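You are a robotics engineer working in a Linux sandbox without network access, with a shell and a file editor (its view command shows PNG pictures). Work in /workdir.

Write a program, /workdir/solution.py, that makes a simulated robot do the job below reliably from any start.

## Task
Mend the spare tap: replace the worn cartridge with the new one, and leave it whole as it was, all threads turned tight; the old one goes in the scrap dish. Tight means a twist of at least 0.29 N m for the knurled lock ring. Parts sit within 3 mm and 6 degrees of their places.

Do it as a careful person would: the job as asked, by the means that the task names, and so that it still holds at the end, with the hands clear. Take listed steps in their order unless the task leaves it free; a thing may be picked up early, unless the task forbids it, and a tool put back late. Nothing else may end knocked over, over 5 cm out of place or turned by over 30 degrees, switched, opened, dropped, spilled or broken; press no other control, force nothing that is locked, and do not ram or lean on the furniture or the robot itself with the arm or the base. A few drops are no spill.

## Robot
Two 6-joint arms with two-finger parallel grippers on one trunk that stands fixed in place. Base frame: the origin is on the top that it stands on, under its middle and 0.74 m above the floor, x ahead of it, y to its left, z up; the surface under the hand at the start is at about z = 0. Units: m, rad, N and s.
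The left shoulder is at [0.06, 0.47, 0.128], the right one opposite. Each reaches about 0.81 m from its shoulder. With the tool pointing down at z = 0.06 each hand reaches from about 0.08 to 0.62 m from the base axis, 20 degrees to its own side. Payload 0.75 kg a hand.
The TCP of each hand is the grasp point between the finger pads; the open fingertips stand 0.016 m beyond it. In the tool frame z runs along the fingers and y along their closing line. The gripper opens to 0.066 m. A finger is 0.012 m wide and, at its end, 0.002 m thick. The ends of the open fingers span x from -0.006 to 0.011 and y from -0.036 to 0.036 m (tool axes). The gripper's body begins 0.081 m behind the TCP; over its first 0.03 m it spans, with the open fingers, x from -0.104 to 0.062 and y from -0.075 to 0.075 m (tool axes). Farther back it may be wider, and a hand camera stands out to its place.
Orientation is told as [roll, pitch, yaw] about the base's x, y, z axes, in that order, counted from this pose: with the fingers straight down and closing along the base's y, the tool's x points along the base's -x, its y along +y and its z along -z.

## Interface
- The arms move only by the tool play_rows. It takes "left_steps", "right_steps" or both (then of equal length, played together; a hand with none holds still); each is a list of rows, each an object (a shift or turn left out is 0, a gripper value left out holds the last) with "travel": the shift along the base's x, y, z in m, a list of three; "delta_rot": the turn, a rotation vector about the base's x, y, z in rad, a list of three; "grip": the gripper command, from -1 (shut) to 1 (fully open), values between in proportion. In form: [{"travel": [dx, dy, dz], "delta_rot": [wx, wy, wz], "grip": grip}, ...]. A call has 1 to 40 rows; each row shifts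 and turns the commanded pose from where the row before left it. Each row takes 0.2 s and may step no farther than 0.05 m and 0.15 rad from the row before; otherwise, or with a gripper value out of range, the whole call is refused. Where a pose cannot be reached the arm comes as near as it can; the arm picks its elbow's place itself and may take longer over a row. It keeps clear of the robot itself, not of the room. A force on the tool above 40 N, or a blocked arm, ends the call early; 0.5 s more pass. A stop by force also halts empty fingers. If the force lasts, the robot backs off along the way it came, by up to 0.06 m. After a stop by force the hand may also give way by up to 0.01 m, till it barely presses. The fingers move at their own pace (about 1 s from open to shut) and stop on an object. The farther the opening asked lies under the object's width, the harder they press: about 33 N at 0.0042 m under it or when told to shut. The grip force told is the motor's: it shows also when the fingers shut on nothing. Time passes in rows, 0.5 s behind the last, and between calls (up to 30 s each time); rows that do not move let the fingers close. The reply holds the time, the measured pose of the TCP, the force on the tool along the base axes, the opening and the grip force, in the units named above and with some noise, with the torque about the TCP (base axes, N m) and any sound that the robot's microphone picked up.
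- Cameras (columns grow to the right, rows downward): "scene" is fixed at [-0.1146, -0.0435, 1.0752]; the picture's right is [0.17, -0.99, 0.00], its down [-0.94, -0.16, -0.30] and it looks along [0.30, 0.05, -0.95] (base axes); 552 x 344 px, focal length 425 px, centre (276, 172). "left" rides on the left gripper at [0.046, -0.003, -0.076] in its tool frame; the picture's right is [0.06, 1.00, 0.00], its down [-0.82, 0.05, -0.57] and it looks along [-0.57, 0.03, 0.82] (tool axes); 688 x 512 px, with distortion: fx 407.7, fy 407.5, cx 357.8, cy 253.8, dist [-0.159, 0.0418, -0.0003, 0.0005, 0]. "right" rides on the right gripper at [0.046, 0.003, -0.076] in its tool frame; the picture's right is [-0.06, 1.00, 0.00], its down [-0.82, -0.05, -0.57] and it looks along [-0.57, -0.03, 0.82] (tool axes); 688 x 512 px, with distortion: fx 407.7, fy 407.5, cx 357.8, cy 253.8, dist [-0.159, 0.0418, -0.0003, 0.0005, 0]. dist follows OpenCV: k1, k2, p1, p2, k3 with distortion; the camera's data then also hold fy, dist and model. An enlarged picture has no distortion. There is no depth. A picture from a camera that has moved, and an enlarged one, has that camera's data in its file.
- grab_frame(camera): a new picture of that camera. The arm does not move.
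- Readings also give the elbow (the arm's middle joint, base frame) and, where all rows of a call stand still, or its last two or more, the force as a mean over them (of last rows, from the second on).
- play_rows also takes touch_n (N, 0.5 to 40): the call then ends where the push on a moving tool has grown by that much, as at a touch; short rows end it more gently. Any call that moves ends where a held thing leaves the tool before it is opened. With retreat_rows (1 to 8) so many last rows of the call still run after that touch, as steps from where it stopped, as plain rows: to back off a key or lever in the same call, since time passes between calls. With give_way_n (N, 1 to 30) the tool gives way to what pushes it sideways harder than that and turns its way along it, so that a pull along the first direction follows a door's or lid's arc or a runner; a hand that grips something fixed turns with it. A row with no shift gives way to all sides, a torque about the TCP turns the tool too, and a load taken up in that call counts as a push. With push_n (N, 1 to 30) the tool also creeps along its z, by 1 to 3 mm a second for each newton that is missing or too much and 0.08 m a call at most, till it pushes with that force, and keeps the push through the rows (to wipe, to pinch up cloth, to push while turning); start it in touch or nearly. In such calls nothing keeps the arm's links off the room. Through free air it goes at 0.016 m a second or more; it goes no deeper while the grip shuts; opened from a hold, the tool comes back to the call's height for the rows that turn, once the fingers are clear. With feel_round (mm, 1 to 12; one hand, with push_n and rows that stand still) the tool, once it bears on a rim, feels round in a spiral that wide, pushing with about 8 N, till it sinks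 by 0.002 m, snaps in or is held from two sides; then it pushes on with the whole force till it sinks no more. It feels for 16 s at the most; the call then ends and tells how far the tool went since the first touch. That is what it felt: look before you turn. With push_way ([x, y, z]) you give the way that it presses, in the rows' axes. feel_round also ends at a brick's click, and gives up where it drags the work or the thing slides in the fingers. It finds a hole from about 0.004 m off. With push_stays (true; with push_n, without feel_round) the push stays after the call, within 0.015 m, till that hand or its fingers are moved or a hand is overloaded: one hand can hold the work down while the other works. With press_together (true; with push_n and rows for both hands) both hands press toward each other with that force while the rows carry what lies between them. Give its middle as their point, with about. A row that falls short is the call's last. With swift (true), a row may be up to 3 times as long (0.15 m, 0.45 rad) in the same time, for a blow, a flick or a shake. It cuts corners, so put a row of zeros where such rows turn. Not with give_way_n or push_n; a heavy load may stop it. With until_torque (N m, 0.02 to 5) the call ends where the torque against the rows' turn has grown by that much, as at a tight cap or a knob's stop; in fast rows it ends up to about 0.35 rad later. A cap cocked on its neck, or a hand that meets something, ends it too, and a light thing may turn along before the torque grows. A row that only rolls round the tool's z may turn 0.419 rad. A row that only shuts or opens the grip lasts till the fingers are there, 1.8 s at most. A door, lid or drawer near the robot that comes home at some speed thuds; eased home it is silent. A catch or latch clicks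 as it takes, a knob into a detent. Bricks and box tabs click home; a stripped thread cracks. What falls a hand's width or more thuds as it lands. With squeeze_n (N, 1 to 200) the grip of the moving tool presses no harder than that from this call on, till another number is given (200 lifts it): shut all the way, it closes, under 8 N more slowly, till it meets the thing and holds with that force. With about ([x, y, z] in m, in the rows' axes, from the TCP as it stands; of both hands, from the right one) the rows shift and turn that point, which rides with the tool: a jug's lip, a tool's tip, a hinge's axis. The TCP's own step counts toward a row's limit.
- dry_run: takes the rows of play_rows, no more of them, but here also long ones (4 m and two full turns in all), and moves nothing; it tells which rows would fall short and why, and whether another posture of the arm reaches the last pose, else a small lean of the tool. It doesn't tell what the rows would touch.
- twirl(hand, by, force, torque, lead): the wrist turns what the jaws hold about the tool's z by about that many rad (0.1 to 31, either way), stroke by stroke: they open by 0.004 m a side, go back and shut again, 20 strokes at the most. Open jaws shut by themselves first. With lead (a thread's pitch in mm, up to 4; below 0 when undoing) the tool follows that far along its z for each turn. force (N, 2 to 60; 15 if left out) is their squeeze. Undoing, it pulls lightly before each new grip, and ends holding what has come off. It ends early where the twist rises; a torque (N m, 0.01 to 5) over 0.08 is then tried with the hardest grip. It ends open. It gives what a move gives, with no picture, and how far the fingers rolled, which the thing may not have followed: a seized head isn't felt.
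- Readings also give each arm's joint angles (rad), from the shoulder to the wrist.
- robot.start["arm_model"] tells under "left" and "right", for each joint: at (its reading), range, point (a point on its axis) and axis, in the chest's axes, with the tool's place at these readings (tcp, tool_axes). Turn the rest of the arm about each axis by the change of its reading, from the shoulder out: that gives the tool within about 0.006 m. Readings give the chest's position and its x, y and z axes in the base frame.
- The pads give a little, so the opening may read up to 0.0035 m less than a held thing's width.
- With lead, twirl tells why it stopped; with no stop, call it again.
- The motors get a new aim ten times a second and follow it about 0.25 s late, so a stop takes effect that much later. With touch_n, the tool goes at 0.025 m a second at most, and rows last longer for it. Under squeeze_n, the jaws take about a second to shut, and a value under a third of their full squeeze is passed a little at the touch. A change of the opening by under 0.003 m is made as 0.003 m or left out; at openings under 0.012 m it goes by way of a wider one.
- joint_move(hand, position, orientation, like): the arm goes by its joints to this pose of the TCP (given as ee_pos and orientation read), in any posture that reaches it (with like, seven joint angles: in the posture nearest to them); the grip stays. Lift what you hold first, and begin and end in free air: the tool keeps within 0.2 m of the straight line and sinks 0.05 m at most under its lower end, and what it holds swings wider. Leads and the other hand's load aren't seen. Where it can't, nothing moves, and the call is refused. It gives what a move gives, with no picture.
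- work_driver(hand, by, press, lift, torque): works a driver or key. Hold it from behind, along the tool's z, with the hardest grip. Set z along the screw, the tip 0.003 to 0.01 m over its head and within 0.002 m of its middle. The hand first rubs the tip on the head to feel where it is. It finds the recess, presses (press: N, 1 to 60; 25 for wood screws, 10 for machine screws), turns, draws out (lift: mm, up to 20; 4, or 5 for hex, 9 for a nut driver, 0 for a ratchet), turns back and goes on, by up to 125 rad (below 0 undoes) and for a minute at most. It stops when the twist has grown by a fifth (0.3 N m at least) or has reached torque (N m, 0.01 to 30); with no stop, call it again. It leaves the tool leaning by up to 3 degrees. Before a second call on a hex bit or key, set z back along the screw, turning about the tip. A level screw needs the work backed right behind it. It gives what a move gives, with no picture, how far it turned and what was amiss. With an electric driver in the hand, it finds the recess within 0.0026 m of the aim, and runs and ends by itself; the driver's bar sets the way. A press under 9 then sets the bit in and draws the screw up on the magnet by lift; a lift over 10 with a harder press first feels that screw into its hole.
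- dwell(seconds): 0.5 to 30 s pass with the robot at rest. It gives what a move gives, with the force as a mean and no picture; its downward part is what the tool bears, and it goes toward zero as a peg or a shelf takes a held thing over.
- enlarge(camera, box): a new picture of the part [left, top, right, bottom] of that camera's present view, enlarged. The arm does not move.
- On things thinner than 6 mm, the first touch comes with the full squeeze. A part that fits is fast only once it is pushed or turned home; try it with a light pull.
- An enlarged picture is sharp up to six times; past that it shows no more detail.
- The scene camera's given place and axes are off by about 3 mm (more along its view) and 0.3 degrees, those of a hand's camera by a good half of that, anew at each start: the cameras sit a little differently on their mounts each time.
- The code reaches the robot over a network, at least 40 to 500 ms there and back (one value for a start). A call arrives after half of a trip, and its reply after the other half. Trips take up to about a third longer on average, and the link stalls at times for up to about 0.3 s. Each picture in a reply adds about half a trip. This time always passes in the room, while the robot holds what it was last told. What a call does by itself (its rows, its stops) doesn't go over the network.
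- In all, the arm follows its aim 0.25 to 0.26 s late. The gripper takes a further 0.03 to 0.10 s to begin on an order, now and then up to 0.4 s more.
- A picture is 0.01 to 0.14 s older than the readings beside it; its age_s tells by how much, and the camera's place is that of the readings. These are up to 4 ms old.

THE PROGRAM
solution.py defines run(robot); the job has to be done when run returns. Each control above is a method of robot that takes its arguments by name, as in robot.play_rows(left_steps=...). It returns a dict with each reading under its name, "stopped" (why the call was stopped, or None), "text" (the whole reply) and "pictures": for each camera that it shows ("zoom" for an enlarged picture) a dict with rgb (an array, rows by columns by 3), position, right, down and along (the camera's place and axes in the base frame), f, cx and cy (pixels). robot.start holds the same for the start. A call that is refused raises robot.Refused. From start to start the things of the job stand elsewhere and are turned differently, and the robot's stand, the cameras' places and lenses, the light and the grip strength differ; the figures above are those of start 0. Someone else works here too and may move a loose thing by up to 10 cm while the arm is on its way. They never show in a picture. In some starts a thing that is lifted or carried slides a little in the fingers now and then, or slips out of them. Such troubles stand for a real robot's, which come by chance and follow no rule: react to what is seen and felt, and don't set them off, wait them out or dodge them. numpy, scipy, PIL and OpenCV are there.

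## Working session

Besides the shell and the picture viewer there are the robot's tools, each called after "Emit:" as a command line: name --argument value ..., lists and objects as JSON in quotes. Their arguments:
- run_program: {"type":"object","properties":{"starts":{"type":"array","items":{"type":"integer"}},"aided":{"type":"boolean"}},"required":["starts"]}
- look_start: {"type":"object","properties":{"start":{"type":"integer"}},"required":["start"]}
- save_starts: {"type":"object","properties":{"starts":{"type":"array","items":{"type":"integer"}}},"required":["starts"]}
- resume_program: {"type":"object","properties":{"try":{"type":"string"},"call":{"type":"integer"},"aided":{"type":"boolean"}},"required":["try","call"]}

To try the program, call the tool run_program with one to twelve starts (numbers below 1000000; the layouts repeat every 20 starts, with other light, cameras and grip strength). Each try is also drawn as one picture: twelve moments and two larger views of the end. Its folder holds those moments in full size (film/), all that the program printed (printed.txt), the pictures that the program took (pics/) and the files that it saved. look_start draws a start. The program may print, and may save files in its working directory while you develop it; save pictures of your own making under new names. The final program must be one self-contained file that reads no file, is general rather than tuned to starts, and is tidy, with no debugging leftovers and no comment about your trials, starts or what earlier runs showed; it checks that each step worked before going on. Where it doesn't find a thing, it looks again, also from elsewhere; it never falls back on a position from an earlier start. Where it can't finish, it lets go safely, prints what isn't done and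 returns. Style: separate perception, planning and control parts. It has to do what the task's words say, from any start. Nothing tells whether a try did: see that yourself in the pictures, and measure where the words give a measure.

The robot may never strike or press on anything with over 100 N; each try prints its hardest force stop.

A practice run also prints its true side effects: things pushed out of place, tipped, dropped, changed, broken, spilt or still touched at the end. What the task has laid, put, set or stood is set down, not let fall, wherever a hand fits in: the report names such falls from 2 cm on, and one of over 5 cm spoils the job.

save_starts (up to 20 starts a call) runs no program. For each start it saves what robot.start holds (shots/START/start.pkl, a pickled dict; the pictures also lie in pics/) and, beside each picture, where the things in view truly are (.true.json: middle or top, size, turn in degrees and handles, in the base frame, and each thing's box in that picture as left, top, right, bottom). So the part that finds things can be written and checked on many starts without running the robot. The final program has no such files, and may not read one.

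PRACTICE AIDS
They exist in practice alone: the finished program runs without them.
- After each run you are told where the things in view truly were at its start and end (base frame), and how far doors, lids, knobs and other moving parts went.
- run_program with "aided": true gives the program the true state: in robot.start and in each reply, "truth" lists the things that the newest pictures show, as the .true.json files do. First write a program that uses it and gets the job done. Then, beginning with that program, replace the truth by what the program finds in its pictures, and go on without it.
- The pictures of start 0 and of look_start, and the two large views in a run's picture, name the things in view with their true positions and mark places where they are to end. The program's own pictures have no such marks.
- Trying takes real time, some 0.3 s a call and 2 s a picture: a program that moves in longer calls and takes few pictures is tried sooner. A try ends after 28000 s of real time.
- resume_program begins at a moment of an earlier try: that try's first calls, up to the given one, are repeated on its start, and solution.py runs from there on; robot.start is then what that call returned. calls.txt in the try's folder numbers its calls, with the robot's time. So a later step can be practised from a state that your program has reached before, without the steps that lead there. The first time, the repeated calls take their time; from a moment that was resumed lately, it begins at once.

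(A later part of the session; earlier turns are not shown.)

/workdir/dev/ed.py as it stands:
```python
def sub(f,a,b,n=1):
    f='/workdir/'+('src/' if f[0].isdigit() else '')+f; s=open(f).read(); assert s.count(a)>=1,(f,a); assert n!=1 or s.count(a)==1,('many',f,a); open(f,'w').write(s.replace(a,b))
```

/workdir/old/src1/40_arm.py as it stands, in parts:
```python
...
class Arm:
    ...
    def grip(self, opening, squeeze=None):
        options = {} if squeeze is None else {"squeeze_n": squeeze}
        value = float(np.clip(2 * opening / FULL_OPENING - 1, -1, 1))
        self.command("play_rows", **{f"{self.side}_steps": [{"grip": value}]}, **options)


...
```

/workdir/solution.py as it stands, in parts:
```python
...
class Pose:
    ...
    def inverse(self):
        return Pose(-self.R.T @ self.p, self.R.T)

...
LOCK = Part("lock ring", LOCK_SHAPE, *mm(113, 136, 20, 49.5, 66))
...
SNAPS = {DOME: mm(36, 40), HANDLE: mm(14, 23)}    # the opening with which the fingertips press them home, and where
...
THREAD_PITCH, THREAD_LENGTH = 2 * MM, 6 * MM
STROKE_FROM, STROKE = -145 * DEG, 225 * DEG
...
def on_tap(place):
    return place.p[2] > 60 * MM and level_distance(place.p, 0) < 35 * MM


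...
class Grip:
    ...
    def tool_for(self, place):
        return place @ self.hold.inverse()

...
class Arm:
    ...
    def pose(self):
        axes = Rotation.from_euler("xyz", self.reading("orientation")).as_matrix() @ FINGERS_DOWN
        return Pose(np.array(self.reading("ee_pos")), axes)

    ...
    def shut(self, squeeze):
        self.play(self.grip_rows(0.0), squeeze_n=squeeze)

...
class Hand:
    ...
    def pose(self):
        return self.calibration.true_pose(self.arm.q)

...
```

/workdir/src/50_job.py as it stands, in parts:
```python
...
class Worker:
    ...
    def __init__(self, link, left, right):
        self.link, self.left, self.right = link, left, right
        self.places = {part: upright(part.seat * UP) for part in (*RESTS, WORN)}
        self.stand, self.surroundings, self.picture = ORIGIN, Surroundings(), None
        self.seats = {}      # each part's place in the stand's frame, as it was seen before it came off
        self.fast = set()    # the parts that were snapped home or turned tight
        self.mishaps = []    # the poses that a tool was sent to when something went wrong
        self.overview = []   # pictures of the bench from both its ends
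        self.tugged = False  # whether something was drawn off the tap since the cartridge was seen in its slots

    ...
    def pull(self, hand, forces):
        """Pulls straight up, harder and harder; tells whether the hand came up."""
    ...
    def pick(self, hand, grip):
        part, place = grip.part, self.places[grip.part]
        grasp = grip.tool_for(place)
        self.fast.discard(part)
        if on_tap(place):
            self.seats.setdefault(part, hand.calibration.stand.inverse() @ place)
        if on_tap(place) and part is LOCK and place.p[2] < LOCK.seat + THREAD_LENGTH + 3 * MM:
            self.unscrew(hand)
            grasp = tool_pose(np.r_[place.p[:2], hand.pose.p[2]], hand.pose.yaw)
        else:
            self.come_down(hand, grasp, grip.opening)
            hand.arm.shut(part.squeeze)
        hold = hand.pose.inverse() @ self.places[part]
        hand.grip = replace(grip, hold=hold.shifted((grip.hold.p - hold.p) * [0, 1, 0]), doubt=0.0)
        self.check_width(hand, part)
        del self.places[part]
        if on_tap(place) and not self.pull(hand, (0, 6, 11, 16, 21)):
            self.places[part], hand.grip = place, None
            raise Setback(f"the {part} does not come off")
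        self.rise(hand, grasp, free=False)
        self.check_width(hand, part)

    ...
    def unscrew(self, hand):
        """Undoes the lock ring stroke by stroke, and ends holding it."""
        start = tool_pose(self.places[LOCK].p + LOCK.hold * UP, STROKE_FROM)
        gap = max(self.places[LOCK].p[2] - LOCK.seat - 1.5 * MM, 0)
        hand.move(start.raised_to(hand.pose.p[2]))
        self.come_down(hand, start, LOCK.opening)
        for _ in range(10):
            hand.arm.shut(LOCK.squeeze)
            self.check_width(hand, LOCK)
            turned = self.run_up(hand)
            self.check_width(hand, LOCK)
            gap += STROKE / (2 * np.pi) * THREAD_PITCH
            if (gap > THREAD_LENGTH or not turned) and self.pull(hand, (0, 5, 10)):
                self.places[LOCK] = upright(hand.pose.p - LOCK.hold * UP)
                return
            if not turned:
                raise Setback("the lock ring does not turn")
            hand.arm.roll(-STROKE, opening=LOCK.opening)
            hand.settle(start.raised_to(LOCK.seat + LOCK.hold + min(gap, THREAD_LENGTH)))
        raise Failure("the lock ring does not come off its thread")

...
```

```bash
cd /workdir && cat src/00_head.py src/10_model.py src/40_arm.py src/41_hand.py src/90_run.py
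```

```text
"""Replace the cartridge of the spare tap.

The tap is taken apart from the top down, the cartridges are swapped and the
parts go back on in the order of the leaflet.

All places are given in the bench frame: its origin lies on the table under the
tap's axis, x points to the tap's back plate, y along the board to the pegs, z up.
"""
import collections
import contextlib
import copy
import functools
import itertools
from dataclasses import dataclass, replace

import cv2
import numpy as np
from scipy.spatial import ConvexHull
from scipy.spatial.distance import cdist
from scipy.spatial.transform import Rotation

MM = 0.001
DEG = np.pi / 180
UP = np.array([0.0, 0.0, 1.0])
FINGERS_DOWN = np.diag([-1.0, 1.0, -1.0])


class Failure(Exception):
    """A step that cannot be finished."""


class Setback(Exception):
    """A step that went wrong and can be tried again."""


# =============================================================================
# Geometry
# =============================================================================

def mm(*values):
    return np.array(values, float) * MM


def unit(vectors):
    return vectors / (np.linalg.norm(vectors, axis=-1, keepdims=True) + 1e-12)


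def level_distance(a, b):
    return np.linalg.norm((a - b)[..., :2], axis=-1)


def turn(rotvec):
    return cv2.Rodrigues(np.array(rotvec, float))[0]


def rotvec_of(matrix):
    return Rotation.from_matrix(matrix).as_rotvec()


def wrap(angle, period=2 * np.pi):
    return (angle + period / 2) % period - period / 2


@dataclass
class Pose:
    """A place p and the axes R (as columns) of a frame."""
    p: np.ndarray
    R: np.ndarray

    def __matmul__(self, other):
        return Pose(self.p + self.R @ other.p, self.R @ other.R)

    def inverse(self):
        return Pose(-self.R.T @ self.p, self.R.T)

    def apply(self, points):
        return np.asarray(points) @ self.R.T + self.p

    def moved(self, twist):
        """Shifted by twist[:3] and turned about its own place by twist[3:]."""
        return Pose(self.p + twist[:3], turn(twist[3:]) @ self.R)

    def shifted(self, shift):
        return Pose(self.p + shift, self.R)

    def twist_to(self, other):
        return np.r_[other.p - self.p, rotvec_of(other.R @ self.R.T)]

    def distance_to(self, other, lever, upward=1.0):
        """How far another pose is, where a turn counts as its way on a lever, and height only in part."""
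        return np.linalg.norm(self.twist_to(other) * [1, 1, upward, lever, lever, lever])

    def angle_to(self, other):
        return np.linalg.norm(self.twist_to(other)[3:])

    def raised_to(self, height):
        return Pose(np.r_[self.p[:2], height], self.R)

    def turned(self, angle):
        """Turned about the upright through its own place."""
        return Pose(self.p, turn(angle * UP) @ self.R)

    @property
    def yaw(self):
        return np.arctan2(-self.R[0, 1], self.R[1, 1])

    @property
    def tilt(self):
        """The angle between its z and the upright."""
        return np.arccos(np.clip(self.R[2, 2], -1, 1))


ORIGIN = Pose(np.zeros(3), np.eye(3))


def upright(place, yaw=0.0):
    return Pose(np.array(place, float), turn(yaw * UP))


def swing(angle):
    """A turn about y, the line along which the fingers close."""
    return ORIGIN.moved(np.array([0, 0, 0, 0, angle, 0]))


def tool_pose(place, yaw):
    """The tool at a place with its fingers straight down."""
    return Pose(np.array(place, float), turn(yaw * UP) @ FINGERS_DOWN)


def lattice(reach, step):
    """Level shifts on a square grid."""
    ticks = np.arange(-round(reach / step), round(reach / step) + 1) * step
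    return np.stack(np.meshgrid(ticks, ticks, [0.0]), -1).reshape(-1, 3)


def spins(period, step):
    """Turns about the upright, a step apart, that fill a period."""
    return [turn(angle * UP) for angle in np.arange(0, period - 1e-6 if period else step, step)]


# =============================================================================
# Models of the bench and the robot
# =============================================================================

BOARD_TOP = 9 * MM
BOARD_X, BOARD_Y = mm(-115.1, 84.8), 335.4 * MM
PLATE_X, PLATE_Y, PLATE_TOP = mm(-55.1, 70), 109.5 * MM, 16.4 * MM
WALL_FRONT, WALL_TOP = 64.6 * MM, 108.6 * MM
BODY_DOTS = {"red": mm(12, 60, 86.9), "blue": mm(12, -60, 86.9)}
LEAFLET_Y, LEAFLET_TOP = 210 * MM, mm(96.5, 0, 265)    # its half length, and its fold as seen from its front edge

# A finger at full opening, in the tool frame: three edges at its tip with their free sides.
FULL_OPENING = 66 * MM
FINGER_REACH = 16 * MM
PINCH = 9 * MM    # how far beyond the TCP the pads pinch
FINGER_EDGES = ((mm(8.15, 34.5, 16.1), mm(10.55, 39.8, 4.1), (1, 0, 1)),
                (mm(6.7, 33, 16.1), mm(-1.9, 33, 16.1), (0, -1, 0)),
                (mm(-1.9, 33, 16.1), mm(-8.7, 34.8, -4.9), (-0.3, -1, 0)))
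# Corners of two convex pieces that cover a finger and its carriage in the hand's picture.
FINGER_HULLS = (mm((8, 33, 17), (8, 36, 17), (-3, 33, 17), (-22, 34, -40), (20, 66, -44), (0, 66, -44)),
                mm((20, 37, -44), (20, 66, -44), (-22, 34, -40), (10, 66, -62), (-22, 34, -62)))
# Cuts through a finger: z, then from and to which x, and from and to which y beyond half the opening.
FINGER_CUTS = mm((-75, -20, 20, 8, 28), (-50, -26, 28, 6, 28), (-5, -9, 12, 2, 10), (16, -3, 8, 0, 2))
# The gripper's rail, camera, motor, bracket and wrist: from and to which x, y and z.
HAND_BOXES = mm(((-21, 21), (-77, 77), (-100, -75)), ((20, 62), (-12, 12), (-95, -72)),
                ((-40, 14), (-30, 30), (-137, -100)), ((-112, -40), (-26, 26), (-138, -97)),
                ((-37, 37), (-37, 37), (-230, -137)))
GAZE = np.array([-0.57, 0.0, 0.82])    # where a hand's camera looks, in the tool's axes
STEEP = 0.45    # the least downward part of that at which its picture shows the bench well

JOINTS = [0, 1, 3, 4, 5, 6]
STIFFNESS = np.array([150.0, 300.0, 300.0, 40.0, 70.0, 20.0])    # N m / rad
SWING_LIMIT = 1.338    # past this angle of the first joint the arm meets the robot's body
FOLD_LIMIT = 162 * DEG    # and past this one of the elbow the hand does
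ELBOW_ROOM = 85 * MM    # how far the left elbow may stand out past its shoulder, toward the room's wall


def ground_under(places):
    """The height of the stand's plate, the board or the table at each place."""
    x, y = places[..., 0], abs(places[..., 1])
    return np.select([(x > PLATE_X[0]) & (x < PLATE_X[1]) & (y < PLATE_Y),
                      (x > BOARD_X[0]) & (x < BOARD_X[1]) & (y < BOARD_Y)], [PLATE_TOP, BOARD_TOP], 0.0)


@dataclass(frozen=True)
class Surroundings:
    """The basket beside the board and the leaflet behind it.

    The leaflet's front edge has its middle at x and y and reaches so far to each side;
    as long as it has not been seen, it is taken to be as near and as wide as it can be.
    """
    x: float = 100 * MM
    y: float = 0.0
    yaw: float = 0.0
    reach: float = 305 * MM

    def heights(self, places):
        """The height to stay above at each place."""
        behind, along = np.moveaxis((places[..., :2] - (self.x, self.y)) @ turn(self.yaw * UP)[:2, :2], -1, 0)
        leaflet = np.clip(behind / LEAFLET_TOP[0], 0, 1) * LEAFLET_TOP[2] * (abs(along) < self.reach)
        return np.maximum(leaflet, 100 * MM * (places[..., 1] < -385 * MM) * (places[..., 0] > 40 * MM))


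class Chain:
    """An arm's kinematics as the robot reckons them."""

    def __init__(self, start, side):
        model = start["arm_model"][side]
        chest = Pose(np.array(start["chest position"]), np.array(start["chest axes"], float).T)
        self.at = np.array(model["at"])[JOINTS]
        self.limits = np.array(model["range"])[JOINTS]
        self.points = chest.apply(np.array(model["point"])[JOINTS])
        self.axes = unit(np.array(model["axis"])[JOINTS] @ chest.R.T)
        u, _, vt = np.linalg.svd(np.array(model["tool_axes"]).T)
        self.tool = chest @ Pose(np.array(model["tcp"]), u @ vt)

    def forward(self, q):
        """The tool's pose and its Jacobian."""
        link, points, axes = ORIGIN, [], []
        for point, axis, angle in zip(self.points, self.axes, q - self.at):
            points.append(link.apply(point))
            axes.append(link.R @ axis)
            rotation = turn(axis * angle)
            link = link @ Pose(point - rotation @ point, rotation)
        pose = link @ self.tool
        return pose, np.hstack([np.cross(axes, pose.p - np.array(points)), axes]).T


def levers(q):
    """How far the upper arm and the forearm each reach out level."""
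    return 0.3 * np.sin(q[1]) + 0.06 * np.cos(q[1]), 0.3 * np.sin(q[1] + q[2])


# =============================================================================
# Control: arms and hands
# =============================================================================

class Link:
    """The calls to the robot, its latest readings and the sounds that it has heard."""

    def __init__(self, robot):
        self.robot = robot
        self.state = dict(robot.start)
        self.sounds = ""
        self.side = None    # of the arm that moved last

    def call(self, name, **arguments):
        try:
            reply = getattr(self.robot, name)(**arguments)
        except self.robot.Refused as refusal:
            raise Setback(f"the robot refuses: {refusal}") from refusal
        self.state.update(reply)
        self.sounds += f" {reply.get('heard') or ''}"
        return reply

    def picture(self, camera):
        return Picture(self.call("grab_frame", camera=camera)["pictures"][camera])


class Arm:
    """Moves one arm along paths of joint readings, making up for sag and friction joint by joint."""

    def __init__(self, link, side):
        self.link, self.side = link, side
        self.chain = Chain(link.state, side)
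        self.aim = self.pose
        self.bias = np.zeros(6)
        self.stopped = self.adrift = False

    def reading(self, name):
        return self.link.state[f"{self.side}_{name}"]

    @property
    def pose(self):
        axes = Rotation.from_euler("xyz", self.reading("orientation")).as_matrix() @ FINGERS_DOWN
        return Pose(np.array(self.reading("ee_pos")), axes)

    @property
    def q(self):
        """The joint angles, sharpened by the finer reading of the tool's place."""
        q = np.array(self.reading("joint angles"))[JOINTS]
        pose, jacobian = self.chain.forward(q)
        weights = np.array([5.0, 5.0, 5.0, 1.0, 1.0, 1.0])
        system = np.vstack([jacobian * weights[:, None], np.eye(6)])
        return q + np.linalg.lstsq(system, np.r_[pose.twist_to(self.pose) * weights, np.zeros(6)], rcond=None)[0]

    @property
    def opening(self):
        return self.reading("gripper_width")

    @property
    def twist(self):
        """The torque on the tool about the upright, counter-clockwise from above."""
        return self.reading("ft_torque")[2]

    def is_easy(self, q):
        """Whether the arm keeps off the room's wall and the robot, and the wrist is not so straight as to whirl."""
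        off_the_wall = self.side == "right" or -levers(q)[0] * np.sin(q[0]) < ELBOW_ROOM
        return off_the_wall and q[2] < FOLD_LIMIT and q[4] > 12 * DEG

    def lead(self, q, way):
        """How far the aim must lie beyond q for joints that move in the given ways (-1 to 1)."""
        upper, fore = levers(q)
        sag = np.array([0, -0.062 * upper - 0.045 * fore, -0.028 * fore, 0, 0, 0])
        friction = np.array([0.002, 0.005 + 0.03 * (upper + fore), 0.0075, 0.003, 0.0043, 0.002])
        return sag + friction * way + self.bias

    def rows_through(self, aims):
        """The rows that send the motors through the given joint aims."""
        rows = []
        for q in aims:
            pose = self.chain.forward(np.r_[min(q[0], SWING_LIMIT), q[1:]])[0]
            twist = self.aim.twist_to(pose)
            stride = 0.049 if q[0] < SWING_LIMIT - 0.007 else 0.013
            parts = int(max(np.linalg.norm(twist[:3]) / stride, np.linalg.norm(twist[3:]) / 0.149)) + 1
            rows += parts * [{"travel": list(twist[:3] / parts), "delta_rot": list(twist[3:] / parts)}]
            self.aim = pose
        return rows

    def grip_rows(self, opening):
        """The rows that take all strain off the arm and then work the fingers."""
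        if opening is None or abs(opening - self.opening) < 2 * MM:
            return []
        q = self.q
        return self.rows_through([q + self.lead(q, 0)]) + [{"grip": 2 * opening / FULL_OPENING - 1}]

    def play(self, rows, **options):
        self.link.side = self.side
        for first in range(0, len(rows), 40):
            reply = self.link.call("play_rows", **{f"{self.side}_steps": rows[first:first + 40]}, **options)
            self.stopped = bool(reply["stopped"]) or "out of reach" in reply["text"]
            if self.stopped:
                self.aim, self.adrift = self.chain.forward(self.q + self.lead(self.q, 0))[0], True
                break

    def jump(self, pose):
        """Goes by the joints through free air to a pose of the robot's frame."""
        angles = Rotation.from_matrix(pose.R @ FINGERS_DOWN).as_euler("xyz")
        self.link.call("joint_move", hand=self.side, position=list(pose.p), orientation=list(angles),
                       like=self.reading("joint angles"))
        self.aim, self.adrift = pose, False

    def regain_aim(self):
        """After a stop the commanded pose is known only roughly; in free air this sets it anew."""
        if self.adrift:
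            q = self.q + self.lead(self.q, 0)
            with contextlib.suppress(Setback):
                self.jump(self.chain.forward(np.r_[min(q[0], SWING_LIMIT), q[1:]])[0])

    def shut(self, squeeze):
        self.play(self.grip_rows(0.0), squeeze_n=squeeze)

    def follow(self, path, opening=None, free=True, push=None, **options):
        """Sets the opening and goes along a path. In free air it learns its bias; push is a force to end with."""
        previous, way, aims = self.q, np.zeros(6), []
        for q in path:
            change = q - previous
            way = np.clip(way * (way * change > 0) + change / 0.002, -1, 1)
            if not aims:
                aims.append(previous + self.lead(previous, way))
            aims.append(q + self.lead(q, way))
            previous = q
        if push is None:
            aims += [aims[-1], previous + self.lead(previous, 0)]
        else:
            torques = self.chain.forward(previous)[1][:3].T @ push
            pressing = previous + self.lead(previous, np.clip(torques / 0.5, -1, 1)) + torques / STIFFNESS
            aims += list(np.linspace(aims[-1], pressing, int(np.linalg.norm(push) / 4) + 2)[1:]) + [pressing]
        self.play(self.grip_rows(opening) + self.rows_through(aims), **options)
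        if free and not self.adrift:
            miss = previous - self.q
            self.bias += np.where(abs(miss) > 0.008, 0.8, 0.4) * miss * abs(way)

    def roll(self, angle, step=0.4, opening=None, **options):
        """Sets the opening and turns the wrist alone, counter-clockwise from above."""
        rows = self.grip_rows(opening)
        count, axis = int(abs(angle) / step) + 1, -self.aim.R[:, 2]
        self.aim = self.aim.moved(np.r_[np.zeros(3), axis * angle])
        self.play(rows + count * [{"delta_rot": list(axis * angle / count)}], **options)


def eased(length, speed, last):
    """The shares of a way at which rows end, so that they shrink from speed to last."""
    shares, done = [], 0.0
    while done < length or not shares:
        done = min(length, done + min(speed, max(0.55 * (length - done), last)))
        shares.append(done / length if length else 1.0)
    return shares


class Hand:
    """An arm with its camera, worked in true poses of the bench frame."""

    def __init__(self, arm, bench):
        self.arm = arm
        self.calibration = Calibration(arm.chain, bench)
        self.sign = 1 if arm.side == "left" else -1
        self.facing = -self.sign * np.pi / 2    # the yaw at which its camera looks at the tap
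        self.mount = None
        self.fitted = False
        self.grip = None    # on the part that it carries
        self.goal = self.pose    # where it was last sent

    @property
    def pose(self):
        return self.calibration.true_pose(self.arm.q)

    def unwound(self, pose):
        """A pose's yaw, counted from the middle of the wrist's range."""
        return wrap(pose.yaw + self.sign * 65 * DEG)

    def between(self, start, goal, share):
        turning = self.unwound(goal) - self.unwound(start)
        return start.moved(start.twist_to(goal.turned(-turning)) * share).turned(turning * share)

    def path(self, goals, speed):
        """Joint readings along straight lines through the goals, slowing at each; None if out of reach."""
        start, q, path = self.pose, self.arm.q, []
        for goal in goals:
            turning = self.unwound(goal) - self.unwound(start)
            turning = abs(turning) + start.angle_to(goal.turned(-turning))
            length = max(np.linalg.norm(goal.p - start.p), turning * max(speed / 0.14, 0.08))
            for share in eased(length, speed, 1.2 * MM if goal is goals[-1] else 8 * MM):
                q = self.calibration.joints_for(self.between(start, goal, share), q)
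                if q is None:
                    return None
                path.append(q)
            start = goal
        return path

    def can_be_at(self, pose):
        """Whether a pose is within reach at all; a quick check."""
        q = self.arm.q
        for share in (0.5, 1.0):
            q = None if q is None else self.calibration.joints_for(self.between(self.pose, pose, share), q)
        return q is not None and self.arm.is_easy(q) and self.calibration.true_pose(q).angle_to(pose) < 6 * DEG

    def reaches(self, *goals):
        """Whether the way through the goals can be gone in easy postures."""
        path = self.path(goals, 0.1)
        return path is not None and all(map(self.arm.is_easy, path[len(path) // 8:]))

    def move(self, *goals, speed=35 * MM, **options):
        """Goes through the goals at speed, which is the way of one row."""
        self.goal, path = goals[-1], self.path(goals, speed)
        if path is None:
            raise Setback(f"the {self.arm.side} arm cannot reach a pose")
        self.arm.follow(path, **options)
        if self.arm.stopped:
            raise Setback(f"the {self.arm.side} hand was stopped on its way")

    def settle(self, goal, within=1.2 * MM):
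        """Goes to goal through free air and corrects till the tool is there."""
        for _ in range(3):
            error = self.pose.twist_to(goal)
            if np.linalg.norm(error[:3] * [1, 1, 0.6]) < within and np.linalg.norm(error[3:]) < 1.5 * DEG:
                return
            self.move(goal, speed=10 * MM)

    def lower(self, goal, wriggles):
        """Goes straight down to goal in short steps, wriggling past what catches; gives the way that is left."""
        give = (self.arm.chain.forward(self.arm.q)[1][2] ** 2 / STIFFNESS).sum()
        step, wriggles = np.clip(12 * give, 5 * MM, 10 * MM), list(wriggles)
        while True:
            height = self.pose.p[2]
            aim = goal.raised_to(max(goal.p[2], height - step))
            self.move(aim, speed=4 * MM, free=False)
            left, stalled = self.pose.p[2] - goal.p[2], self.pose.p[2] > height - 1.5 * MM
            if (aim.p[2] <= goal.p[2] and left < 3 * MM) or (stalled and not wriggles):
                return left
            if stalled:
                aim, size = goal.raised_to(self.pose.p[2] - 3 * MM), wriggles.pop(0)
                shifts = Edges.circle(size, 0, 8).points
                self.move(*(aim.shifted(shift).turned(shift[0] / (30 * MM)) for shift in shifts), aim, free=False)

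    def look(self, things):
        """Takes a picture, brings the calibration up to date, and gives the picture at its true pose."""
        picture = self.arm.link.picture(self.arm.side)
        mount = self.arm.pose.inverse() @ picture.pose
        if self.mount is None and self.arm.opening > FULL_OPENING - 2 * MM:
            self.mount = fit_mount(picture.at(mount), self.arm.opening)
        mount = self.mount or mount
        picture.mask = finger_mask(picture.at(mount), self.arm.opening)
        steep = -self.pose.R[2] @ GAZE > STEEP - 0.05
        self.fitted = steep and self.calibration.update(picture, self.arm.q, mount, things)
        return picture.at(self.pose @ mount)


def run(robot):
    link, job, left_to_do = Link(robot), None, ["find the tap's board", "all of the repair"]
    try:
        job = Job(link, *find_hands(link))
        left_to_do = [name for name, *_ in job.steps()]
        for _, *step in job.steps():
            job.do(*step)
            left_to_do.pop(0)
        print("The tap is mended and the worn cartridge is in the scrap dish.")
    except (Failure, Setback) as reason:
        print(f"Stopped, because {reason}. Not done: {'; '.join(left_to_do)}.")
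        if job:
            with contextlib.suppress(Failure):
                job.do(job.withdraw)
```

```bash
cd /workdir && cat src/23_parts.py src/35_plan.py; cat runs/054_start705/notes.txt | tail -60
```

```text
def lathe(*outline):
    """The solids of a turned body, from points (radius, height) of its outline in mm."""
    return [Solid((0, 0, low), (0, 0, high), r, s) for (r, low), (s, high) in zip(outline, outline[1:]) if high > low]


def ring_of(radius, height):
    return Edges.circle(radius * MM, height * MM, 8).points


def square(half, height, gap=0.0):
    """The four sides of a level square, each short of the corners by gap."""
    return [mm((half, gap - half, height), (half, half - gap, height)) @ spin.T for spin in spins(2 * np.pi, np.pi / 2)]


def cartridge_shape(**colours):
    lug = mm((17.6, -3, 29), (20.4, -3, 29), (20.4, 3, 29), (17.6, 3, 29))
    lugs = [lug[i:i + 2] @ turn(side * np.pi / 2 * UP).T for i in range(3) for side in (1, -1)]
    return Shape(lathe((17.5, 0), (17.5, 34.2), (10.6, 34.2), (10.6, 54.4), (5, 54.4), (5, 74.7)),
                 mm((17.5, 34.2), (10.6, 54.4), (17.5, 0), (10.7, 35)),
                 square(5, 74.7) + [mm((x, y, 55), (x, y, 74.7)) for x in (-5, 5) for y in (-5, 5)] + lugs,
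                 period=np.pi, rests=((FOOT, 12), (SIDE, 15)), **colours)


FOOT, SIDE, HEAD = (0, 0, -1), (1, 0, 0), (0, 0, 1)
HANDLE_SHAPE = Shape(lathe((22, 0), (22, 10), (20.5, 19.5), (18.3, 23.3))
                     + [Solid((-21, y, 17.5), (-88.5, y, 28.3), 4.2, 3.3) for y in (-6.3, 0, 6.3)],
                     rims=mm((18.85, 23.2)), low_rims=mm((21.3, 0)),
                     lines=[*mm(((-22, -7.5, 21.6), (-86, -7.5, 31.6)), ((-22, 7.5, 21.6), (-86, 7.5, 31.6)),
                                ((-88.2, -8, 31.6), (-88.2, 8, 31.6))), *square(5.2, 0)],
                     dots={"red": mm(-6.2, 4, 24.8), "blue": mm(-6.2, -4, 24.8)}, period=2 * np.pi,
                     rests=((FOOT, 38), ((-0.13, 0.95, 0.29), 16), ((-0.13, -0.95, 0.29), 16), (HEAD, 30)))
DOME_SHAPE = Shape(lathe((29, 0), (29.6, 37.1), (27, 40)), mm((27, 40), (9, 40), (29.6, 37.1)),
                   low_rims=mm((29, 0), (25.7, 0)), mouth=25.7 * MM,
                   paint=("grey", np.vstack([ring_of(18, 34), ring_of(18, 6)])),
                   rests=((FOOT, 30), (SIDE, 18), (HEAD, 25)))
LOCK_SHAPE = Shape(lathe((26, 0), (26, 19.5), (24.85, 21)), mm((24.85, 21), (11.2, 21), (26, -0.3)),
                   low_rims=mm((23.8, 0)), mouth=23.8 * MM, paint=("yellow", ring_of(22, 12)),
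                   rests=((FOOT, 40), (SIDE, 8), (HEAD, 35)))
LIMIT_SHAPE = Shape(lathe((16, 0), (16, 9)), mm((15.85, 9), (11.8, 9), (16.1, 0.2)), low_rims=mm((11.8, 0)),
                    paint=("red", ring_of(13.8, 6)), rests=((FOOT, 45), (SIDE, 1)))
WASHER_SHAPE = Shape(lathe((18.5, 0), (18.5, 5)), mm((18.5, 5), (11.8, 5), (18.6, 0)), low_rims=mm((11.8, 0)),
                     paint=("grey", ring_of(15, 4)), rests=((FOOT, 45),))
WORN_SHAPE = cartridge_shape(paint=("olive", ring_of(14, 30)))
NEW_SHAPE = cartridge_shape(paint=("blue", ring_of(14, 30)),
                            lugs=mm(*itertools.product((-2, 0, 2), (-19.7, -19, 19, 19.7), [28.5])))
DISH_SHAPE = Shape([Solid((0, 0, 0), (0, 0, 3), 40)], lines=square(47.6, 25, 10) + square(45.5, 24.4, 10),
                   bulk=square(47, 25, 5) + square(44.5, 25),
                   paint=("yellow", np.vstack([ring_of(30, 4), *square(43, 15, 20)])), period=np.pi / 2)
TAP_SHAPE = Shape(lathe((31, 16), (31, 108.5), (23, 108.5), (23, 119.5))
                  + [Solid((13, -95, 66), (13, 95, 66), 22), Solid((0, 0, 38), (-38, -168, 38), 13)]
                  + [Solid((13, y, 66), (56, y, 66), 21) for y in (-75, 75)]
                  + [Solid((56, y, 66), (64, y, 66), 30) for y in (-75, 75)])
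WALL_SHAPE = Shape([Solid((67.3, -109.5, 106), (67.3, 109.5, 106), 2.7)])
PEG_SHAPE = Shape([Solid((0, 0, 9), (0, 0, 28), 9), Solid((0, -18, 13), (0, 18, 13), 4.5)])
PEGS = mm((45, 215, 0), (45, 285, 0))


# =============================================================================
# Planning
# =============================================================================

def across(height, width, step=15 * DEG, first=0.0):
    """Pinches across a part's axis: the pads' frame on the part, and what the gripper reads there."""
    return [(Pose(height * UP, spin @ turn(first * UP) @ FINGERS_DOWN), width) for spin in spins(2 * np.pi, step)]


@dataclass(frozen=True, eq=False)
class Part:
    """A thing of the job and how it is handled."""
    name: str
    shape: Shape
    seat: float = 0.0       # the height of its foot in the tap
    entry: float = 0.0      # the height of its foot at which it may first catch on the tap
    hold: float = 0.0       # how far over its foot the TCP takes it
    width: float = 0.0      # what the gripper reads on it
    opening: float = 0.0    # with which the fingers come down over it
    facing: float = 0.0     # the tool's yaw against its own
    facet: float = 15 * DEG    # the turn from one such grip to the next
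    squeeze: float = 200    # N; a hard grip on the thrust ring would pinch the cartridge too
    pinches: tuple = ()     # where else it can be taken when it has fallen

    def __repr__(self):
        return self.name


LEVER = Pose(mm(-38, 0, 20.2), turn((0, 9 * DEG, 0)) @ FINGERS_DOWN)
LEVER_PINCHES = [(LEVER @ Pose(np.zeros(3), turn((quarter * np.pi / 2, 0, 0))), width)
                 for quarter, width in enumerate(mm(19, 6, 19, 6))]
# A fallen cartridge is taken by its neck, or by its barrel, where the pads may also meet the lugs.
CARTRIDGE = dict(facing=np.pi / 2, facet=np.pi / 2, pinches=(*across(*mm(48, 19)), *across(*mm(16, 35.5))))

HANDLE = Part("handle", HANDLE_SHAPE, *mm(152, 170, 22, 43, 66), facing=-20 * DEG,
              pinches=(*across(*mm(7, 43)), *LEVER_PINCHES))
DOME = Part("cover dome", DOME_SHAPE, *mm(109, 139, 36, 56.2, 66), pinches=(*across(*mm(17, 56.2)),))
LIMIT = Part("heat limit ring", LIMIT_SHAPE, *mm(134, 150, 17.5, 30, 48))
LOCK = Part("lock ring", LOCK_SHAPE, *mm(113, 136, 20, 49.5, 66))
WASHER = Part("thrust ring", WASHER_SHAPE, *mm(126, 150, 15.5, 36, 52), squeeze=12)
WORN = Part("worn cartridge", WORN_SHAPE, *mm(91, 126, 74.5, 9, 40), **CARTRIDGE)
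NEW = Part("new cartridge", NEW_SHAPE, *mm(91, 126, 74.5, 9, 40), **CARTRIDGE)
DISH = Part("scrap dish", DISH_SHAPE)

# What covers the cartridge, from the top down, and where each part waits meanwhile.
RESTS = {HANDLE: mm(-15, 165, 9), DOME: mm(-35, 235, 9), LIMIT: mm(45, 215, 18),
         LOCK: mm(-45, 303, 9), WASHER: mm(45, 285, 18)}
SPARE_SPOTS = mm(*itertools.product(range(-80, 56, 27), range(150, 301, 25), [9]))
SNAPS = {DOME: mm(36, 40), HANDLE: mm(14, 23)}    # the opening with which the fingertips press them home, and where

DISH_FLOOR = 4 * MM
THREAD_PITCH, THREAD_LENGTH = 2 * MM, 6 * MM
STROKE_FROM, STROKE = -145 * DEG, 225 * DEG
SLOW_ROLL = 0.1    # rad a row
FREE, SEATED = 0.16, 0.23    # N m as read: a little and well over what the free thread takes
TIGHT = 0.42       # N m as read: 0.29, the wrist's own friction and a margin


def on_tap(place):
    return place.p[2] > 60 * MM and level_distance(place.p, 0) < 35 * MM


def on_peg(place):
    return level_distance(PEGS, place.p).min() < 8 * MM


def stands(place):
    return place.tilt < 5 * DEG


def is_at(part, place, target, loose):
    """Whether a part stands at its target, or up to loose above it."""
    miss = place.p - target.p
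    miss[2] -= np.clip(miss[2], 0, loose)
    turned = wrap(place.yaw - target.yaw, part.shape.period) if part.shape.period else 0.0
    return stands(place) and np.linalg.norm(miss) < 3.5 * MM and abs(turned) < 6 * DEG


def lookouts(hand):
    """Poses from which a hand's camera sees its side of the bench, from the board's end inward, and the rest."""
    spots = [(20, 325, 190), (0, 220, 210), (0, 110, 215), (-50, 170, 200), (-30, 270, 170), (110, 400, 170)]
    return [tool_pose(mm(x, hand.sign * y, z), hand.facing) for x, y, z in spots]


def box_points(ranges, step):
    ticks = [np.linspace(low, high, int((high - low) / step) + 2) for low, high in ranges]
    return np.stack(np.meshgrid(*ticks), -1).reshape(-1, 3)


def finger_cuts(depths):
    return np.stack([np.interp(depths, FINGER_CUTS[:, 0], column) for column in FINGER_CUTS.T[1:]], -1)


@functools.cache
def hand_points(opening):
    """Points that fill the hand in the tool's frame, with a margin round its body."""
    depths = np.linspace(FINGER_CUTS[0, 0], FINGER_REACH, 20)
    finger = np.vstack([box_points((cut[:2], cut[2:] + opening / 2, (z, z)), 6 * MM)
                        for z, cut in zip(depths, finger_cuts(depths))])
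    return np.vstack([finger, finger * [1, -1, 1], *(box_points(box + mm(-5, 5), 8 * MM) for box in HAND_BOXES)])


# The tool's axes for leans of up to 60 degrees, and how far each of them leans.
LEAN_ANGLES = np.array([lean for lean in lattice(60 * DEG, 5 * DEG) if np.linalg.norm(lean) < 61 * DEG])
LEANS = np.array([turn(lean) @ FINGERS_DOWN for lean in LEAN_ANGLES])
STAGE = 200    # the cost of each quarter turn that a part still needs; a degree of lean costs about 1
USUAL = 25     # the cost under which a grip is one of those that the job is done with


@functools.cache
def hand_levels(opening):
    """The height of the hand's lowest point over the TCP, for each of the leans."""
    return (hand_points(opening) @ LEANS[:, 2].T).min(0)


@dataclass(frozen=True, eq=False)
class Grip:
    """How a part is held: its pose in the tool's frame, the gripper's reading, and the opening that frees it."""
    part: Part
    hold: Pose
    width: float
    opening: float
    oddness: float = 0.0    # the cost of its being unlike the usual grip
    doubt: float = 2.5 * DEG    # how far the part may sit askew to that, as long as the grip is only planned
    misfits: int = 0        # how often the part did not go down from this grip

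    def tool_for(self, place):
        return place @ self.hold.inverse()

    def fits(self):
        """Whether the pads are the first to meet the part."""
        x, y, z = self.hold.apply(self.part.shape.points).T
        low, high, inner, _ = finger_cuts(z).T
        between = (z < FINGER_REACH + 2 * MM) & (x > low - 2 * MM) & (x < high + 2 * MM)
        return z.min() > -60 * MM and (abs(y) - inner)[between].max() < self.width / 2 + 2.5 * MM

    def ways_down(self):
        """For each lean of the tool, the cost of leaving the part on level ground so, and its fall."""
        shape, ups = self.part.shape, LEANS[:, 2]
        falls = np.maximum((self.hold.apply(shape.corners) @ ups.T).min(0) - hand_levels(self.opening) - MM, 0)
        rests, misses = shape.nearest_rest(-ups @ self.hold.R)
        risks = misses / shape.leeways[rests]
        costs = (STAGE * np.round(1 + shape.downs[rests, 2]) + 40 * risks ** 2 + 3 * falls / MM
                 + ((LEAN_ANGLES / (10 * DEG)) ** 2).sum(1))
        return np.where((misses + self.doubt < shape.leeways[rests]) & (falls < 8 * MM), costs, 9 * STAGE), falls

    def good_ways_down(self, stages):
        """A few unlike ways down for each of the best stages: their cost, the part's axes and its fall."""
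        (costs, falls), chosen = self.ways_down(), []
        for i in np.argsort(costs)[:np.sum(costs // STAGE < min(costs.min() // STAGE + stages, 3))]:
            alike = [j for j in chosen if costs[j] // STAGE == costs[i] // STAGE]
            if len(alike) < 4 and all(np.linalg.norm(LEAN_ANGLES[i] - LEAN_ANGLES[j]) > 9 * DEG for j in alike):
                chosen.append(i)
        return [(costs[i], LEANS[i] @ self.hold.R, falls[i]) for i in chosen]

    def cost(self):
        return self.oddness + self.ways_down()[0].min() if self.fits() else np.inf


@functools.cache
def grips_of(part):
    """Every pinch of a part, with the fingers coming from all round, wide open or narrowly."""
    usual, grips = across(part.hold - PINCH, part.width, part.facet, part.facing), []
    for (index, (pads, width)), pitch in itertools.product(enumerate((*usual, *part.pinches)), range(-180, 180, 10)):
        if index < len(usual) and abs(pitch) <= 30:
            opening, oddness = part.opening, 0.15 * abs(wrap(pads.yaw - part.facing, part.shape.period or 1e-9)) / DEG
        else:
            opening, oddness = min(width + 22 * MM, FULL_OPENING), USUAL
        hold = (pads @ swing(pitch * DEG) @ upright(-PINCH * UP)).inverse()
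        grips.append(Grip(part, hold, width, opening, oddness))
        if opening > width + 18 * MM:
            grips.append(Grip(part, hold, width, width + 13 * MM, oddness + 10))
    return grips


def settled(shape, pose):
    """The pose into which a part that is let go on the board tips."""
    rest = shape.downs[shape.nearest_rest(-pose.R[2:])[0][0]]
    if shape.period < 2 * np.pi:
        rest = turn(np.arctan2(-pose.R[2, 1], -pose.R[2, 0]) * UP) @ rest
    axes = Rotation.align_vectors([-UP], [pose.R @ rest])[0].as_matrix() @ pose.R
    return shape.on_ground(axes).shifted(np.r_[pose.apply(shape.middle)[:2], BOARD_TOP])


class Relief:
    """A map of how high things reach over the bench."""
    CELL, CORNER, SIZE = 2 * MM, mm(-400, -700), np.array([400, 700])

    def __init__(self, heights):
        self.heights = np.float32(heights)

    @classmethod
    @functools.cache
    def bare(cls, surroundings):
        places = cls.CORNER + cls.CELL * np.moveaxis(np.indices(cls.SIZE), 0, -1)
        return cls(np.maximum(ground_under(places), surroundings.heights(places)))

    def cells(self, points):
        return tuple(np.clip(np.round((points[:, :2] - self.CORNER) / self.CELL), 0, self.SIZE - 1).astype(int).T)

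    def grown(self, margin):
        return Relief(cv2.dilate(self.heights, np.ones(2 * [2 * round(margin / self.CELL) + 1])))

    def including(self, things, margin=CELL):
        """The map with the things (shape, pose) on it, each grown sideways by margin."""
        added = Relief(np.zeros(self.SIZE))
        for shape, pose in things:
            points = pose.apply(shape.points)
            np.maximum.at(added.heights, self.cells(points), np.float32(points[:, 2]))
        return Relief(np.maximum(self.heights, added.grown(margin).heights))

    def depth(self, points):
        """How far the points would have to rise to be clear."""
        return (self.heights[self.cells(points)] - points[:, 2]).max()


class Planner:
    """Chooses grips, places and ways that keep clear of all that is on the bench.

    A part that is lost may lie anywhere or be caught on the tap, so the ways then run higher.
    """
    CLEARANCE, LOWEST_WAY, GRAZE = 9 * MM, 49 * MM, 1.5 * MM
    NUDGE = 100 * MM    # how far someone may have moved a loose thing
    SLIDE = 7 * MM      # how far a part may have slid along the fingers

    def __init__(self, surroundings, fixtures, places, lost, mishaps):
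        self.places, self.mishaps, self.verdicts = places, mishaps, {}
        self.bare = Relief.bare(surroundings)
        self.fixed = self.bare.including(fixtures)
        loose = [(part.shape, place) for part, place in places.items() if not on_tap(place)]
        loose += [(part.shape, upright((part.seat + 15 * MM) * UP)) for part in lost]
        heights = self.relief().grown(14 * MM).including(loose, self.NUDGE).heights
        self.airspace = Relief(np.maximum(heights, self.LOWEST_WAY * (2 if lost else 1)) + self.CLEARANCE)

    def relief(self, but=None):
        return self.fixed.including([(part.shape, place) for part, place in self.places.items() if part is not but])

    def lack(self, tool, grip=None):
        """How far a tool's pose lies under the free air, for the hand and what it may hold."""
        body = [hand_points(FULL_OPENING), hand_points(FULL_OPENING / 2), hand_points(0.0)]
        if grip:
            body += [grip.hold.shifted(slide * UP).apply(grip.part.shape.points) for slide in (0, self.SLIDE)]
        return self.airspace.depth(tool.apply(np.vstack(body)))

    def above(self, tool, grip=None):
        return tool.shifted(max(self.lack(tool, grip), 0) * UP)

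    def way_out(self, tool):
        """Poses from a tool's pose back along its fingers into the free air."""
        way = [tool]
        while (lack := self.lack(way[-1])) > 0.5 * MM:
            way.append(way[-1].shifted(-min(lack, 15 * MM) * tool.R[:, 2]))
        return way

    def route(self, hand, goal):
        """Waypoints through the free air to goal."""
        start = hand.pose
        poses = [self.above(hand.between(start, goal, share), hand.grip) for share in np.linspace(0, 1, 25)]
        heights, corners = np.array([pose.p[2] for pose in poses]), [0]
        while (i := corners[-1]) < len(poses) - 1:
            corners.append(max(j for j in range(i + 1, len(poses))
                               if (np.linspace(heights[i], heights[j], j - i + 1) > heights[i:j + 1] - 2 * MM).all()))
        waypoints = [start]
        for pose in (poses[i] for i in corners):
            if min(pose.distance_to(end, 100 * MM) for end in (waypoints[-1], goal)) > 4 * MM:
                waypoints.append(pose)
        return waypoints[1:] + [goal]

    def allows(self, hand, grip, place, relief):
        """Whether the hand can take or leave a part at a place with a grip."""
        tool, body = grip.tool_for(place), hand_points(grip.opening)
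        if relief.depth(tool.apply(body)) > self.GRAZE or not hand.can_be_at(tool):
            return False
        way = self.way_out(tool)
        return (all(relief.depth(pose.apply(body)) < self.GRAZE for pose in way)
                and hand.reaches(*self.route(hand, way[-1]), tool, tool.raised_to(way[-1].p[2])))

    def awkwardness(self, hand, tool):
        """The cost of a tool's pose: for its lean, its yaw, and for things going wrong there again."""
        mishaps = sum(tool.distance_to(mishap, 70 * MM, 0.3) < 30 * MM for mishap in self.mishaps)
        lean, yaw = np.degrees([np.pi - tool.tilt, wrap(tool.yaw - hand.facing)])
        return 0.7 * lean + 0.1 * abs(yaw) + 60 * max(mishaps - 1, 0) ** 2

    def grips(self, hand, part, place, dearest=3 * STAGE):
        """The grips with which a part can be taken from a place, first those that bring it nearest to upright."""
        options, relief = [], self.relief(but=part)
        for grip in grips_of(part):
            down = grip.hold.R @ -place.R[2]
            if down[2] > np.cos(55 * DEG) and down @ GAZE > STEEP and grip.cost < dearest:
                options.append((grip.cost + self.awkwardness(hand, grip.tool_for(place)), grip))
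        options.sort(key=lambda option: option[0])
        return (grip for cost, grip in options if cost < dearest and self.allows(hand, grip, place, relief))

    def leads_on(self, hand, grip):
        """Whether the hand has room to leave a part in the best way that a grip offers."""
        key = hand, grip.width, *np.round(grip.hold.R[:, 2], 1)
        if key not in self.verdicts:
            self.verdicts[key] = grip.cost < USUAL or any(self.spare_poses(hand, grip, ORIGIN, stages=1))
        return self.verdicts[key]

    def best_grip(self, hand, part, place):
        """The grip to take a part with, or None."""
        possible = []
        for grip in itertools.islice(self.grips(hand, part, place), 12):
            if self.leads_on(hand, grip):
                return grip
            possible.append(grip)
        return next(iter(possible), None)

    def placing(self, hand, wanted):
        """The pose in which to leave what a hand holds: the wanted one if that can be, else a spare one."""
        direct = hand.grip.misfits < 3 and self.direct_placing(hand, hand.grip, wanted)
        return direct or self.spare_placing(hand, hand.grip, wanted)

    def direct_placing(self, hand, grip, wanted):
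        """The wanted pose in the turn that suits the hand best, or None."""
        shape, relief = grip.part.shape, self.relief()
        first = 0.0 if shape.period else hand.facing - grip.tool_for(wanted).yaw
        targets = [wanted.turned(first + angle) for angle in np.arange(0, 2 * np.pi - 1e-6, shape.period or 15 * DEG)]
        loose = [(part.shape, place) for part, place in self.places.items() if not on_tap(place)]
        room = self.bare.including(loose, 6 * MM)
        for target in sorted(targets, key=lambda pose: self.awkwardness(hand, grip.tool_for(pose))):
            if (grip.tool_for(target).tilt > 155 * DEG and room.depth(target.apply(shape.points)) < self.GRAZE
                    and self.allows(hand, grip, target, relief)):
                return target
        return None

    def spare_placing(self, hand, grip, near):
        """A pose on the board from which the part can be taken better than it is held now."""
        targets = []
        for stage, target in itertools.islice(self.spare_poses(hand, grip, near, stages=3), 50):
            regrips = self.grips(hand, grip.part, settled(grip.part.shape, target), STAGE * stage or USUAL)
            if any(self.leads_on(hand, regrip) for regrip in itertools.islice(regrips, 12)):
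                return target
            targets.append(target)
        if not targets:
            raise Failure(f"there is no room to set the {grip.part} down")
        return targets[0]

    def spare_options(self, hand, grip, near, stages):
        """Poses on the board for a part in a grip, the best first, with the quarter turns left and the hand's yaw."""
        shape, here, options = grip.part.shape, hand.pose, []
        waiting = [part for part in RESTS if part is not grip.part and on_tap(self.places.get(part, ORIGIN))]
        kept_free = self.bare.including([(part.shape, upright(RESTS[part])) for part in waiting], 15 * MM)
        for (cost, axes, fall), yaw in itertools.product(grip.good_ways_down(stages), range(0, 360, 30)):
            pose = shape.on_ground(turn(yaw * DEG * UP) @ axes).shifted(fall * UP)
            tool = grip.tool_for(pose)
            effort = cost + 0.3 * self.awkwardness(hand, tool) + 3 * here.angle_to(tool)
            for spot in SPARE_SPOTS * [1, hand.sign, 1]:
                way = np.linalg.norm(spot - near.p) + 0.3 * np.linalg.norm(spot - here.p)
                in_the_way = kept_free.depth(pose.apply(shape.corners) + spot) > self.GRAZE
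                options.append((effort + way / (10 * MM) + 20 * in_the_way, cost // STAGE, yaw, pose.shifted(spot)))
        return [option[1:] for option in sorted(options, key=lambda option: option[0])]

    def spare_poses(self, hand, grip, near, stages):
        """Those of the spare options for which there is room, a few for each yaw."""
        shape, relief, found = grip.part.shape, self.relief(but=grip.part), collections.Counter()
        room = relief.grown(10 * MM)
        for stage, yaw, target in self.spare_options(hand, grip, near, stages):
            if (found[stage, yaw] < 3 and room.depth(target.apply(shape.points)) < self.GRAZE
                    and room.depth(settled(shape, target).apply(shape.points)) < self.GRAZE
                    and self.allows(hand, grip, target, relief)):
                found[stage, yaw] += 1
                yield stage, target


  look 163 r at [  93 -206   91] NOFIT 21 1.00 inn [0. 0. 0.] st [0.2 0.5 0. ]
    near new cartridge 0.66 76 [ 100.3 -199.7   14.9] err [-28.7   2.3  16.4] -0.4 truetilt 53
  ODDpick 163 r new cartridge w36 cost 229 [ 110 -201   33] yaw -178 pitch -17 roll 4
Trying again: the new cartridge is not in the fingers.
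  look 168 r at [  80 -207   94] 38 1.00 inn [ 1.2 -1.  -0.1] st [0.1 0.6 0. ]
    near new cartridge 0.89 100 [  98.8 -202.1   14.5] err [-30.2   3.9  16. ] -3.3 truetilt 53
  ODDpick 168 r new cartridge w36 cost 226 [ 107 -204   32] yaw -2 pitch 27 roll -4
  ! 174 stopped in row 7 (right hand): the held thing left the tool; the commanded pose is now the measured one
Trying again: the right hand was stopped on its way.
  look 178 r at [   0 -220  209] 227 0.97 inn [-1.   0.6  0.5] st [0.1 0.4 0. ]
    fallen new cartridge 0.52 73 [ 113.7 -218.7   16.9] err [-19.3 -11.7  18.4] 81.5 truetilt 51 1s
  look 180 r at [ -29 -270  168] 190 0.98 inn [ 0.2 -0.3 -0.6] st [-0.   0.6  0. ]
    fallen new cartridge 0.39 130 [  87.8 -196.3   20. ] err [-45.2  10.7  21.5] -5.2 truetilt 51 2s
  look 182 r at [  20 -325  191] 233 0.98 inn [0.3 0.1 0.3] st [0.2 0.9 0. ]
    fallen new cartridge 0.41 167 [ 115.3 -217.8   15.1] err [-17.7 -10.8  16.6] 82.2 truetilt 51 9s
  look 184 r at [   0 -110  215] 204 0.98 inn [-0.   0.7 -0.1] st [0.  0.4 0. ]
    fallen new cartridge 0.42 198 [ 115.3 -217.6   14.8] err [-17.7 -10.6  16.3] 82.1 truetilt 51 4s
  look 186 r at [ -49 -170  198] 207 1.01 inn [-0.6  0.  -0.3] st [-0.1  0.5  0. ]
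    fallen new cartridge 0.35 305 [ 115.7 -217.4   14.5] err [-17.3 -10.4  16. ] 82.1 truetilt 51 13s
  look 188 r at [ 111 -401  171] 149 0.95 inn [ 0.6 -0.6  0.3] st [0.1 0.4 0. ]
    fallen new cartridge 0.38 324 [  99.1 -207.8   18.5] err [-33.9  -0.8  20. ] -1.0 truetilt 51 13s
  look 190 l at [ 20 327 190] 234 0.95 inn [-0.3  0.5 -0. ] st [ 0.2 -1.2  0.1]
    fallen new cartridge 0.37 380 [  99.9 -207.    18.1] err [-33.1   0.   19.6] -0.1 truetilt 51 11s
  look 192 l at [ -1 222 211] 243 0.95 inn [-0.8 -0.1  0.2] st [ 0.2 -1.2  0.1]
    fallen new cartridge 0.37 483 [ 100.3 -206.    17.8] err [-32.7   1.   19.3] 0.6 truetilt 51 12s
  look 194 l at [  0 110 216] 201 0.92 inn [ 0.6 -0.2 -0.4] st [ 0.  -1.   0.1]
    fallen new cartridge 0.38 579 [ 100.5 -205.9   17.6] err [-32.5   1.1  19.1] 1.8 truetilt 51 19s
  look 196 l at [-50 170 199] 210 0.95 inn [-0.5  0.1  0.4] st [-0.  -1.   0.1]
    fallen new cartridge 0.30 773 [ 116.6 -218.6   15.8] err [-16.4 -11.6  17.3] 81.9 truetilt 51 16s
  look 198 l at [-29 270 169] 193 0.96 inn [ 0.2  0.5 -0.2] st [ 0.1 -1.1  0.1]
    fallen new cartridge 0.29 871 [ 116.7 -218.6   15.9] err [-16.3 -11.6  17.4] 81.9 truetilt 51 15s
  look 200 l at [112 398 171] 163 0.94 inn [ 1.1 -0.9 -0. ] st [ 0.1 -1.3  0.1]
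    fallen new cartridge 0.30 875 [ 116.8 -218.9   16.2] err [-16.2 -11.9  17.7] 82.0 truetilt 51 12s
Traceback (most recent call last):
  File "solution.py", line 2356, in run
    try: main(SPY)
         ~~~~^^^^^
  File "solution.py", line 2387, in main
    do_steps(job)
    ~~~~~~~~^^^^^
  File "solution.py", line 2341, in do_steps
    print(f'== {i} {name} (call {SPY.n}, t {SPY.t:.0f})'); job.do(*step)
                                                           ~~~~~~^^^^^^^
  File "solution.py", line 2187, in do
    if step(*arguments):
       ~~~~^^^^^^^^^^^^
  File "solution.py", line 2263, in <lambda>
    else: old=getattr(owner,name); setattr(owner,name,lambda *a,**k: fn(old,*a,**k))
                                                                     ~~^^^^^^^^^^^^
  File "solution.py", line 2377, in _
    r=f(j,part)
  File "solution.py", line 2143, in fit
    hand = self.hand_for(part)
  File "solution.py", line 1841, in hand_for
    self.search(usual, part)
    ~~~~~~~~~~~^^^^^^^^^^^^^
  File "solution.py", line 1832, in search
    raise Failure(f"the {part} is not to be found")
<run_path>.Failure: the new cartridge is not to be found
```

```bash
cd /workdir && cp -r src src_v8 && python3 - <<'EOF'
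exec(open('dev/ed.py').read())
sub('50_job.py',"""        self.fast = set()    # the parts that were snapped home or turned tight
""","""        self.fast = {LOCK, *SNAPS}    # the parts that are snapped home or turned tight
""")
sub('50_job.py',"""        grasp = grip.tool_for(place)
        self.fast.discard(part)
        if on_tap(place):
""","""        grasp = grip.tool_for(place)
        if on_tap(place):
""")
sub('50_job.py',"""            hand.arm.shut(part.squeeze)
        hold = hand.pose.inverse() @ self.places[part]
""","""            hand.arm.shut(part.squeeze)
        self.fast.discard(part)
        hold = hand.pose.inverse() @ self.places[part]
""")
sub('50_job.py',"""            gap += STROKE / (2 * np.pi) * THREAD_PITCH
            if (gap > THREAD_LENGTH or not turned) and self.pull(hand, (0, 5, 10)):
""","""            if turned:
                self.fast.discard(LOCK)
            gap += STROKE / (2 * np.pi) * THREAD_PITCH
            if LOCK not in self.fast and (gap > THREAD_LENGTH or not turned) and self.pull(hand, (0, 5, 10)):
""")
EOF
grep -n "fast" src/*.py; cat src/*.py > solution.py; python3 dev/lint.py solution.py; awk 'length>120' solution.py | wc -l
```

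```text
src/50_job.py:13:        self.fast = {LOCK, *SNAPS}    # the parts that are snapped home or turned tight
src/50_job.py:200:        self.fast.discard(part)
src/50_job.py:258:    # ---- fastening
src/50_job.py:272:                self.fast.discard(LOCK)
src/50_job.py:274:            if LOCK not in self.fast and (gap > THREAD_LENGTH or not turned) and self.pull(hand, (0, 5, 10)):
src/50_job.py:329:            self.fast.add(LOCK)
src/50_job.py:348:            self.fast.add(part)
src/50_job.py:349:        return part in self.fast
src/50_job.py:404:        loose = THREAD_LENGTH if part is LOCK and part not in self.fast else 0.0
src/50_job.py:409:        if part in self.fast or part not in (LOCK, *SNAPS):
unused def run
blank mm
blank remembered
blank Solid
blank Calibration
blank across
blank Link
blank Worker
blank Job
dups [] undefined []
2232 lines
0
```

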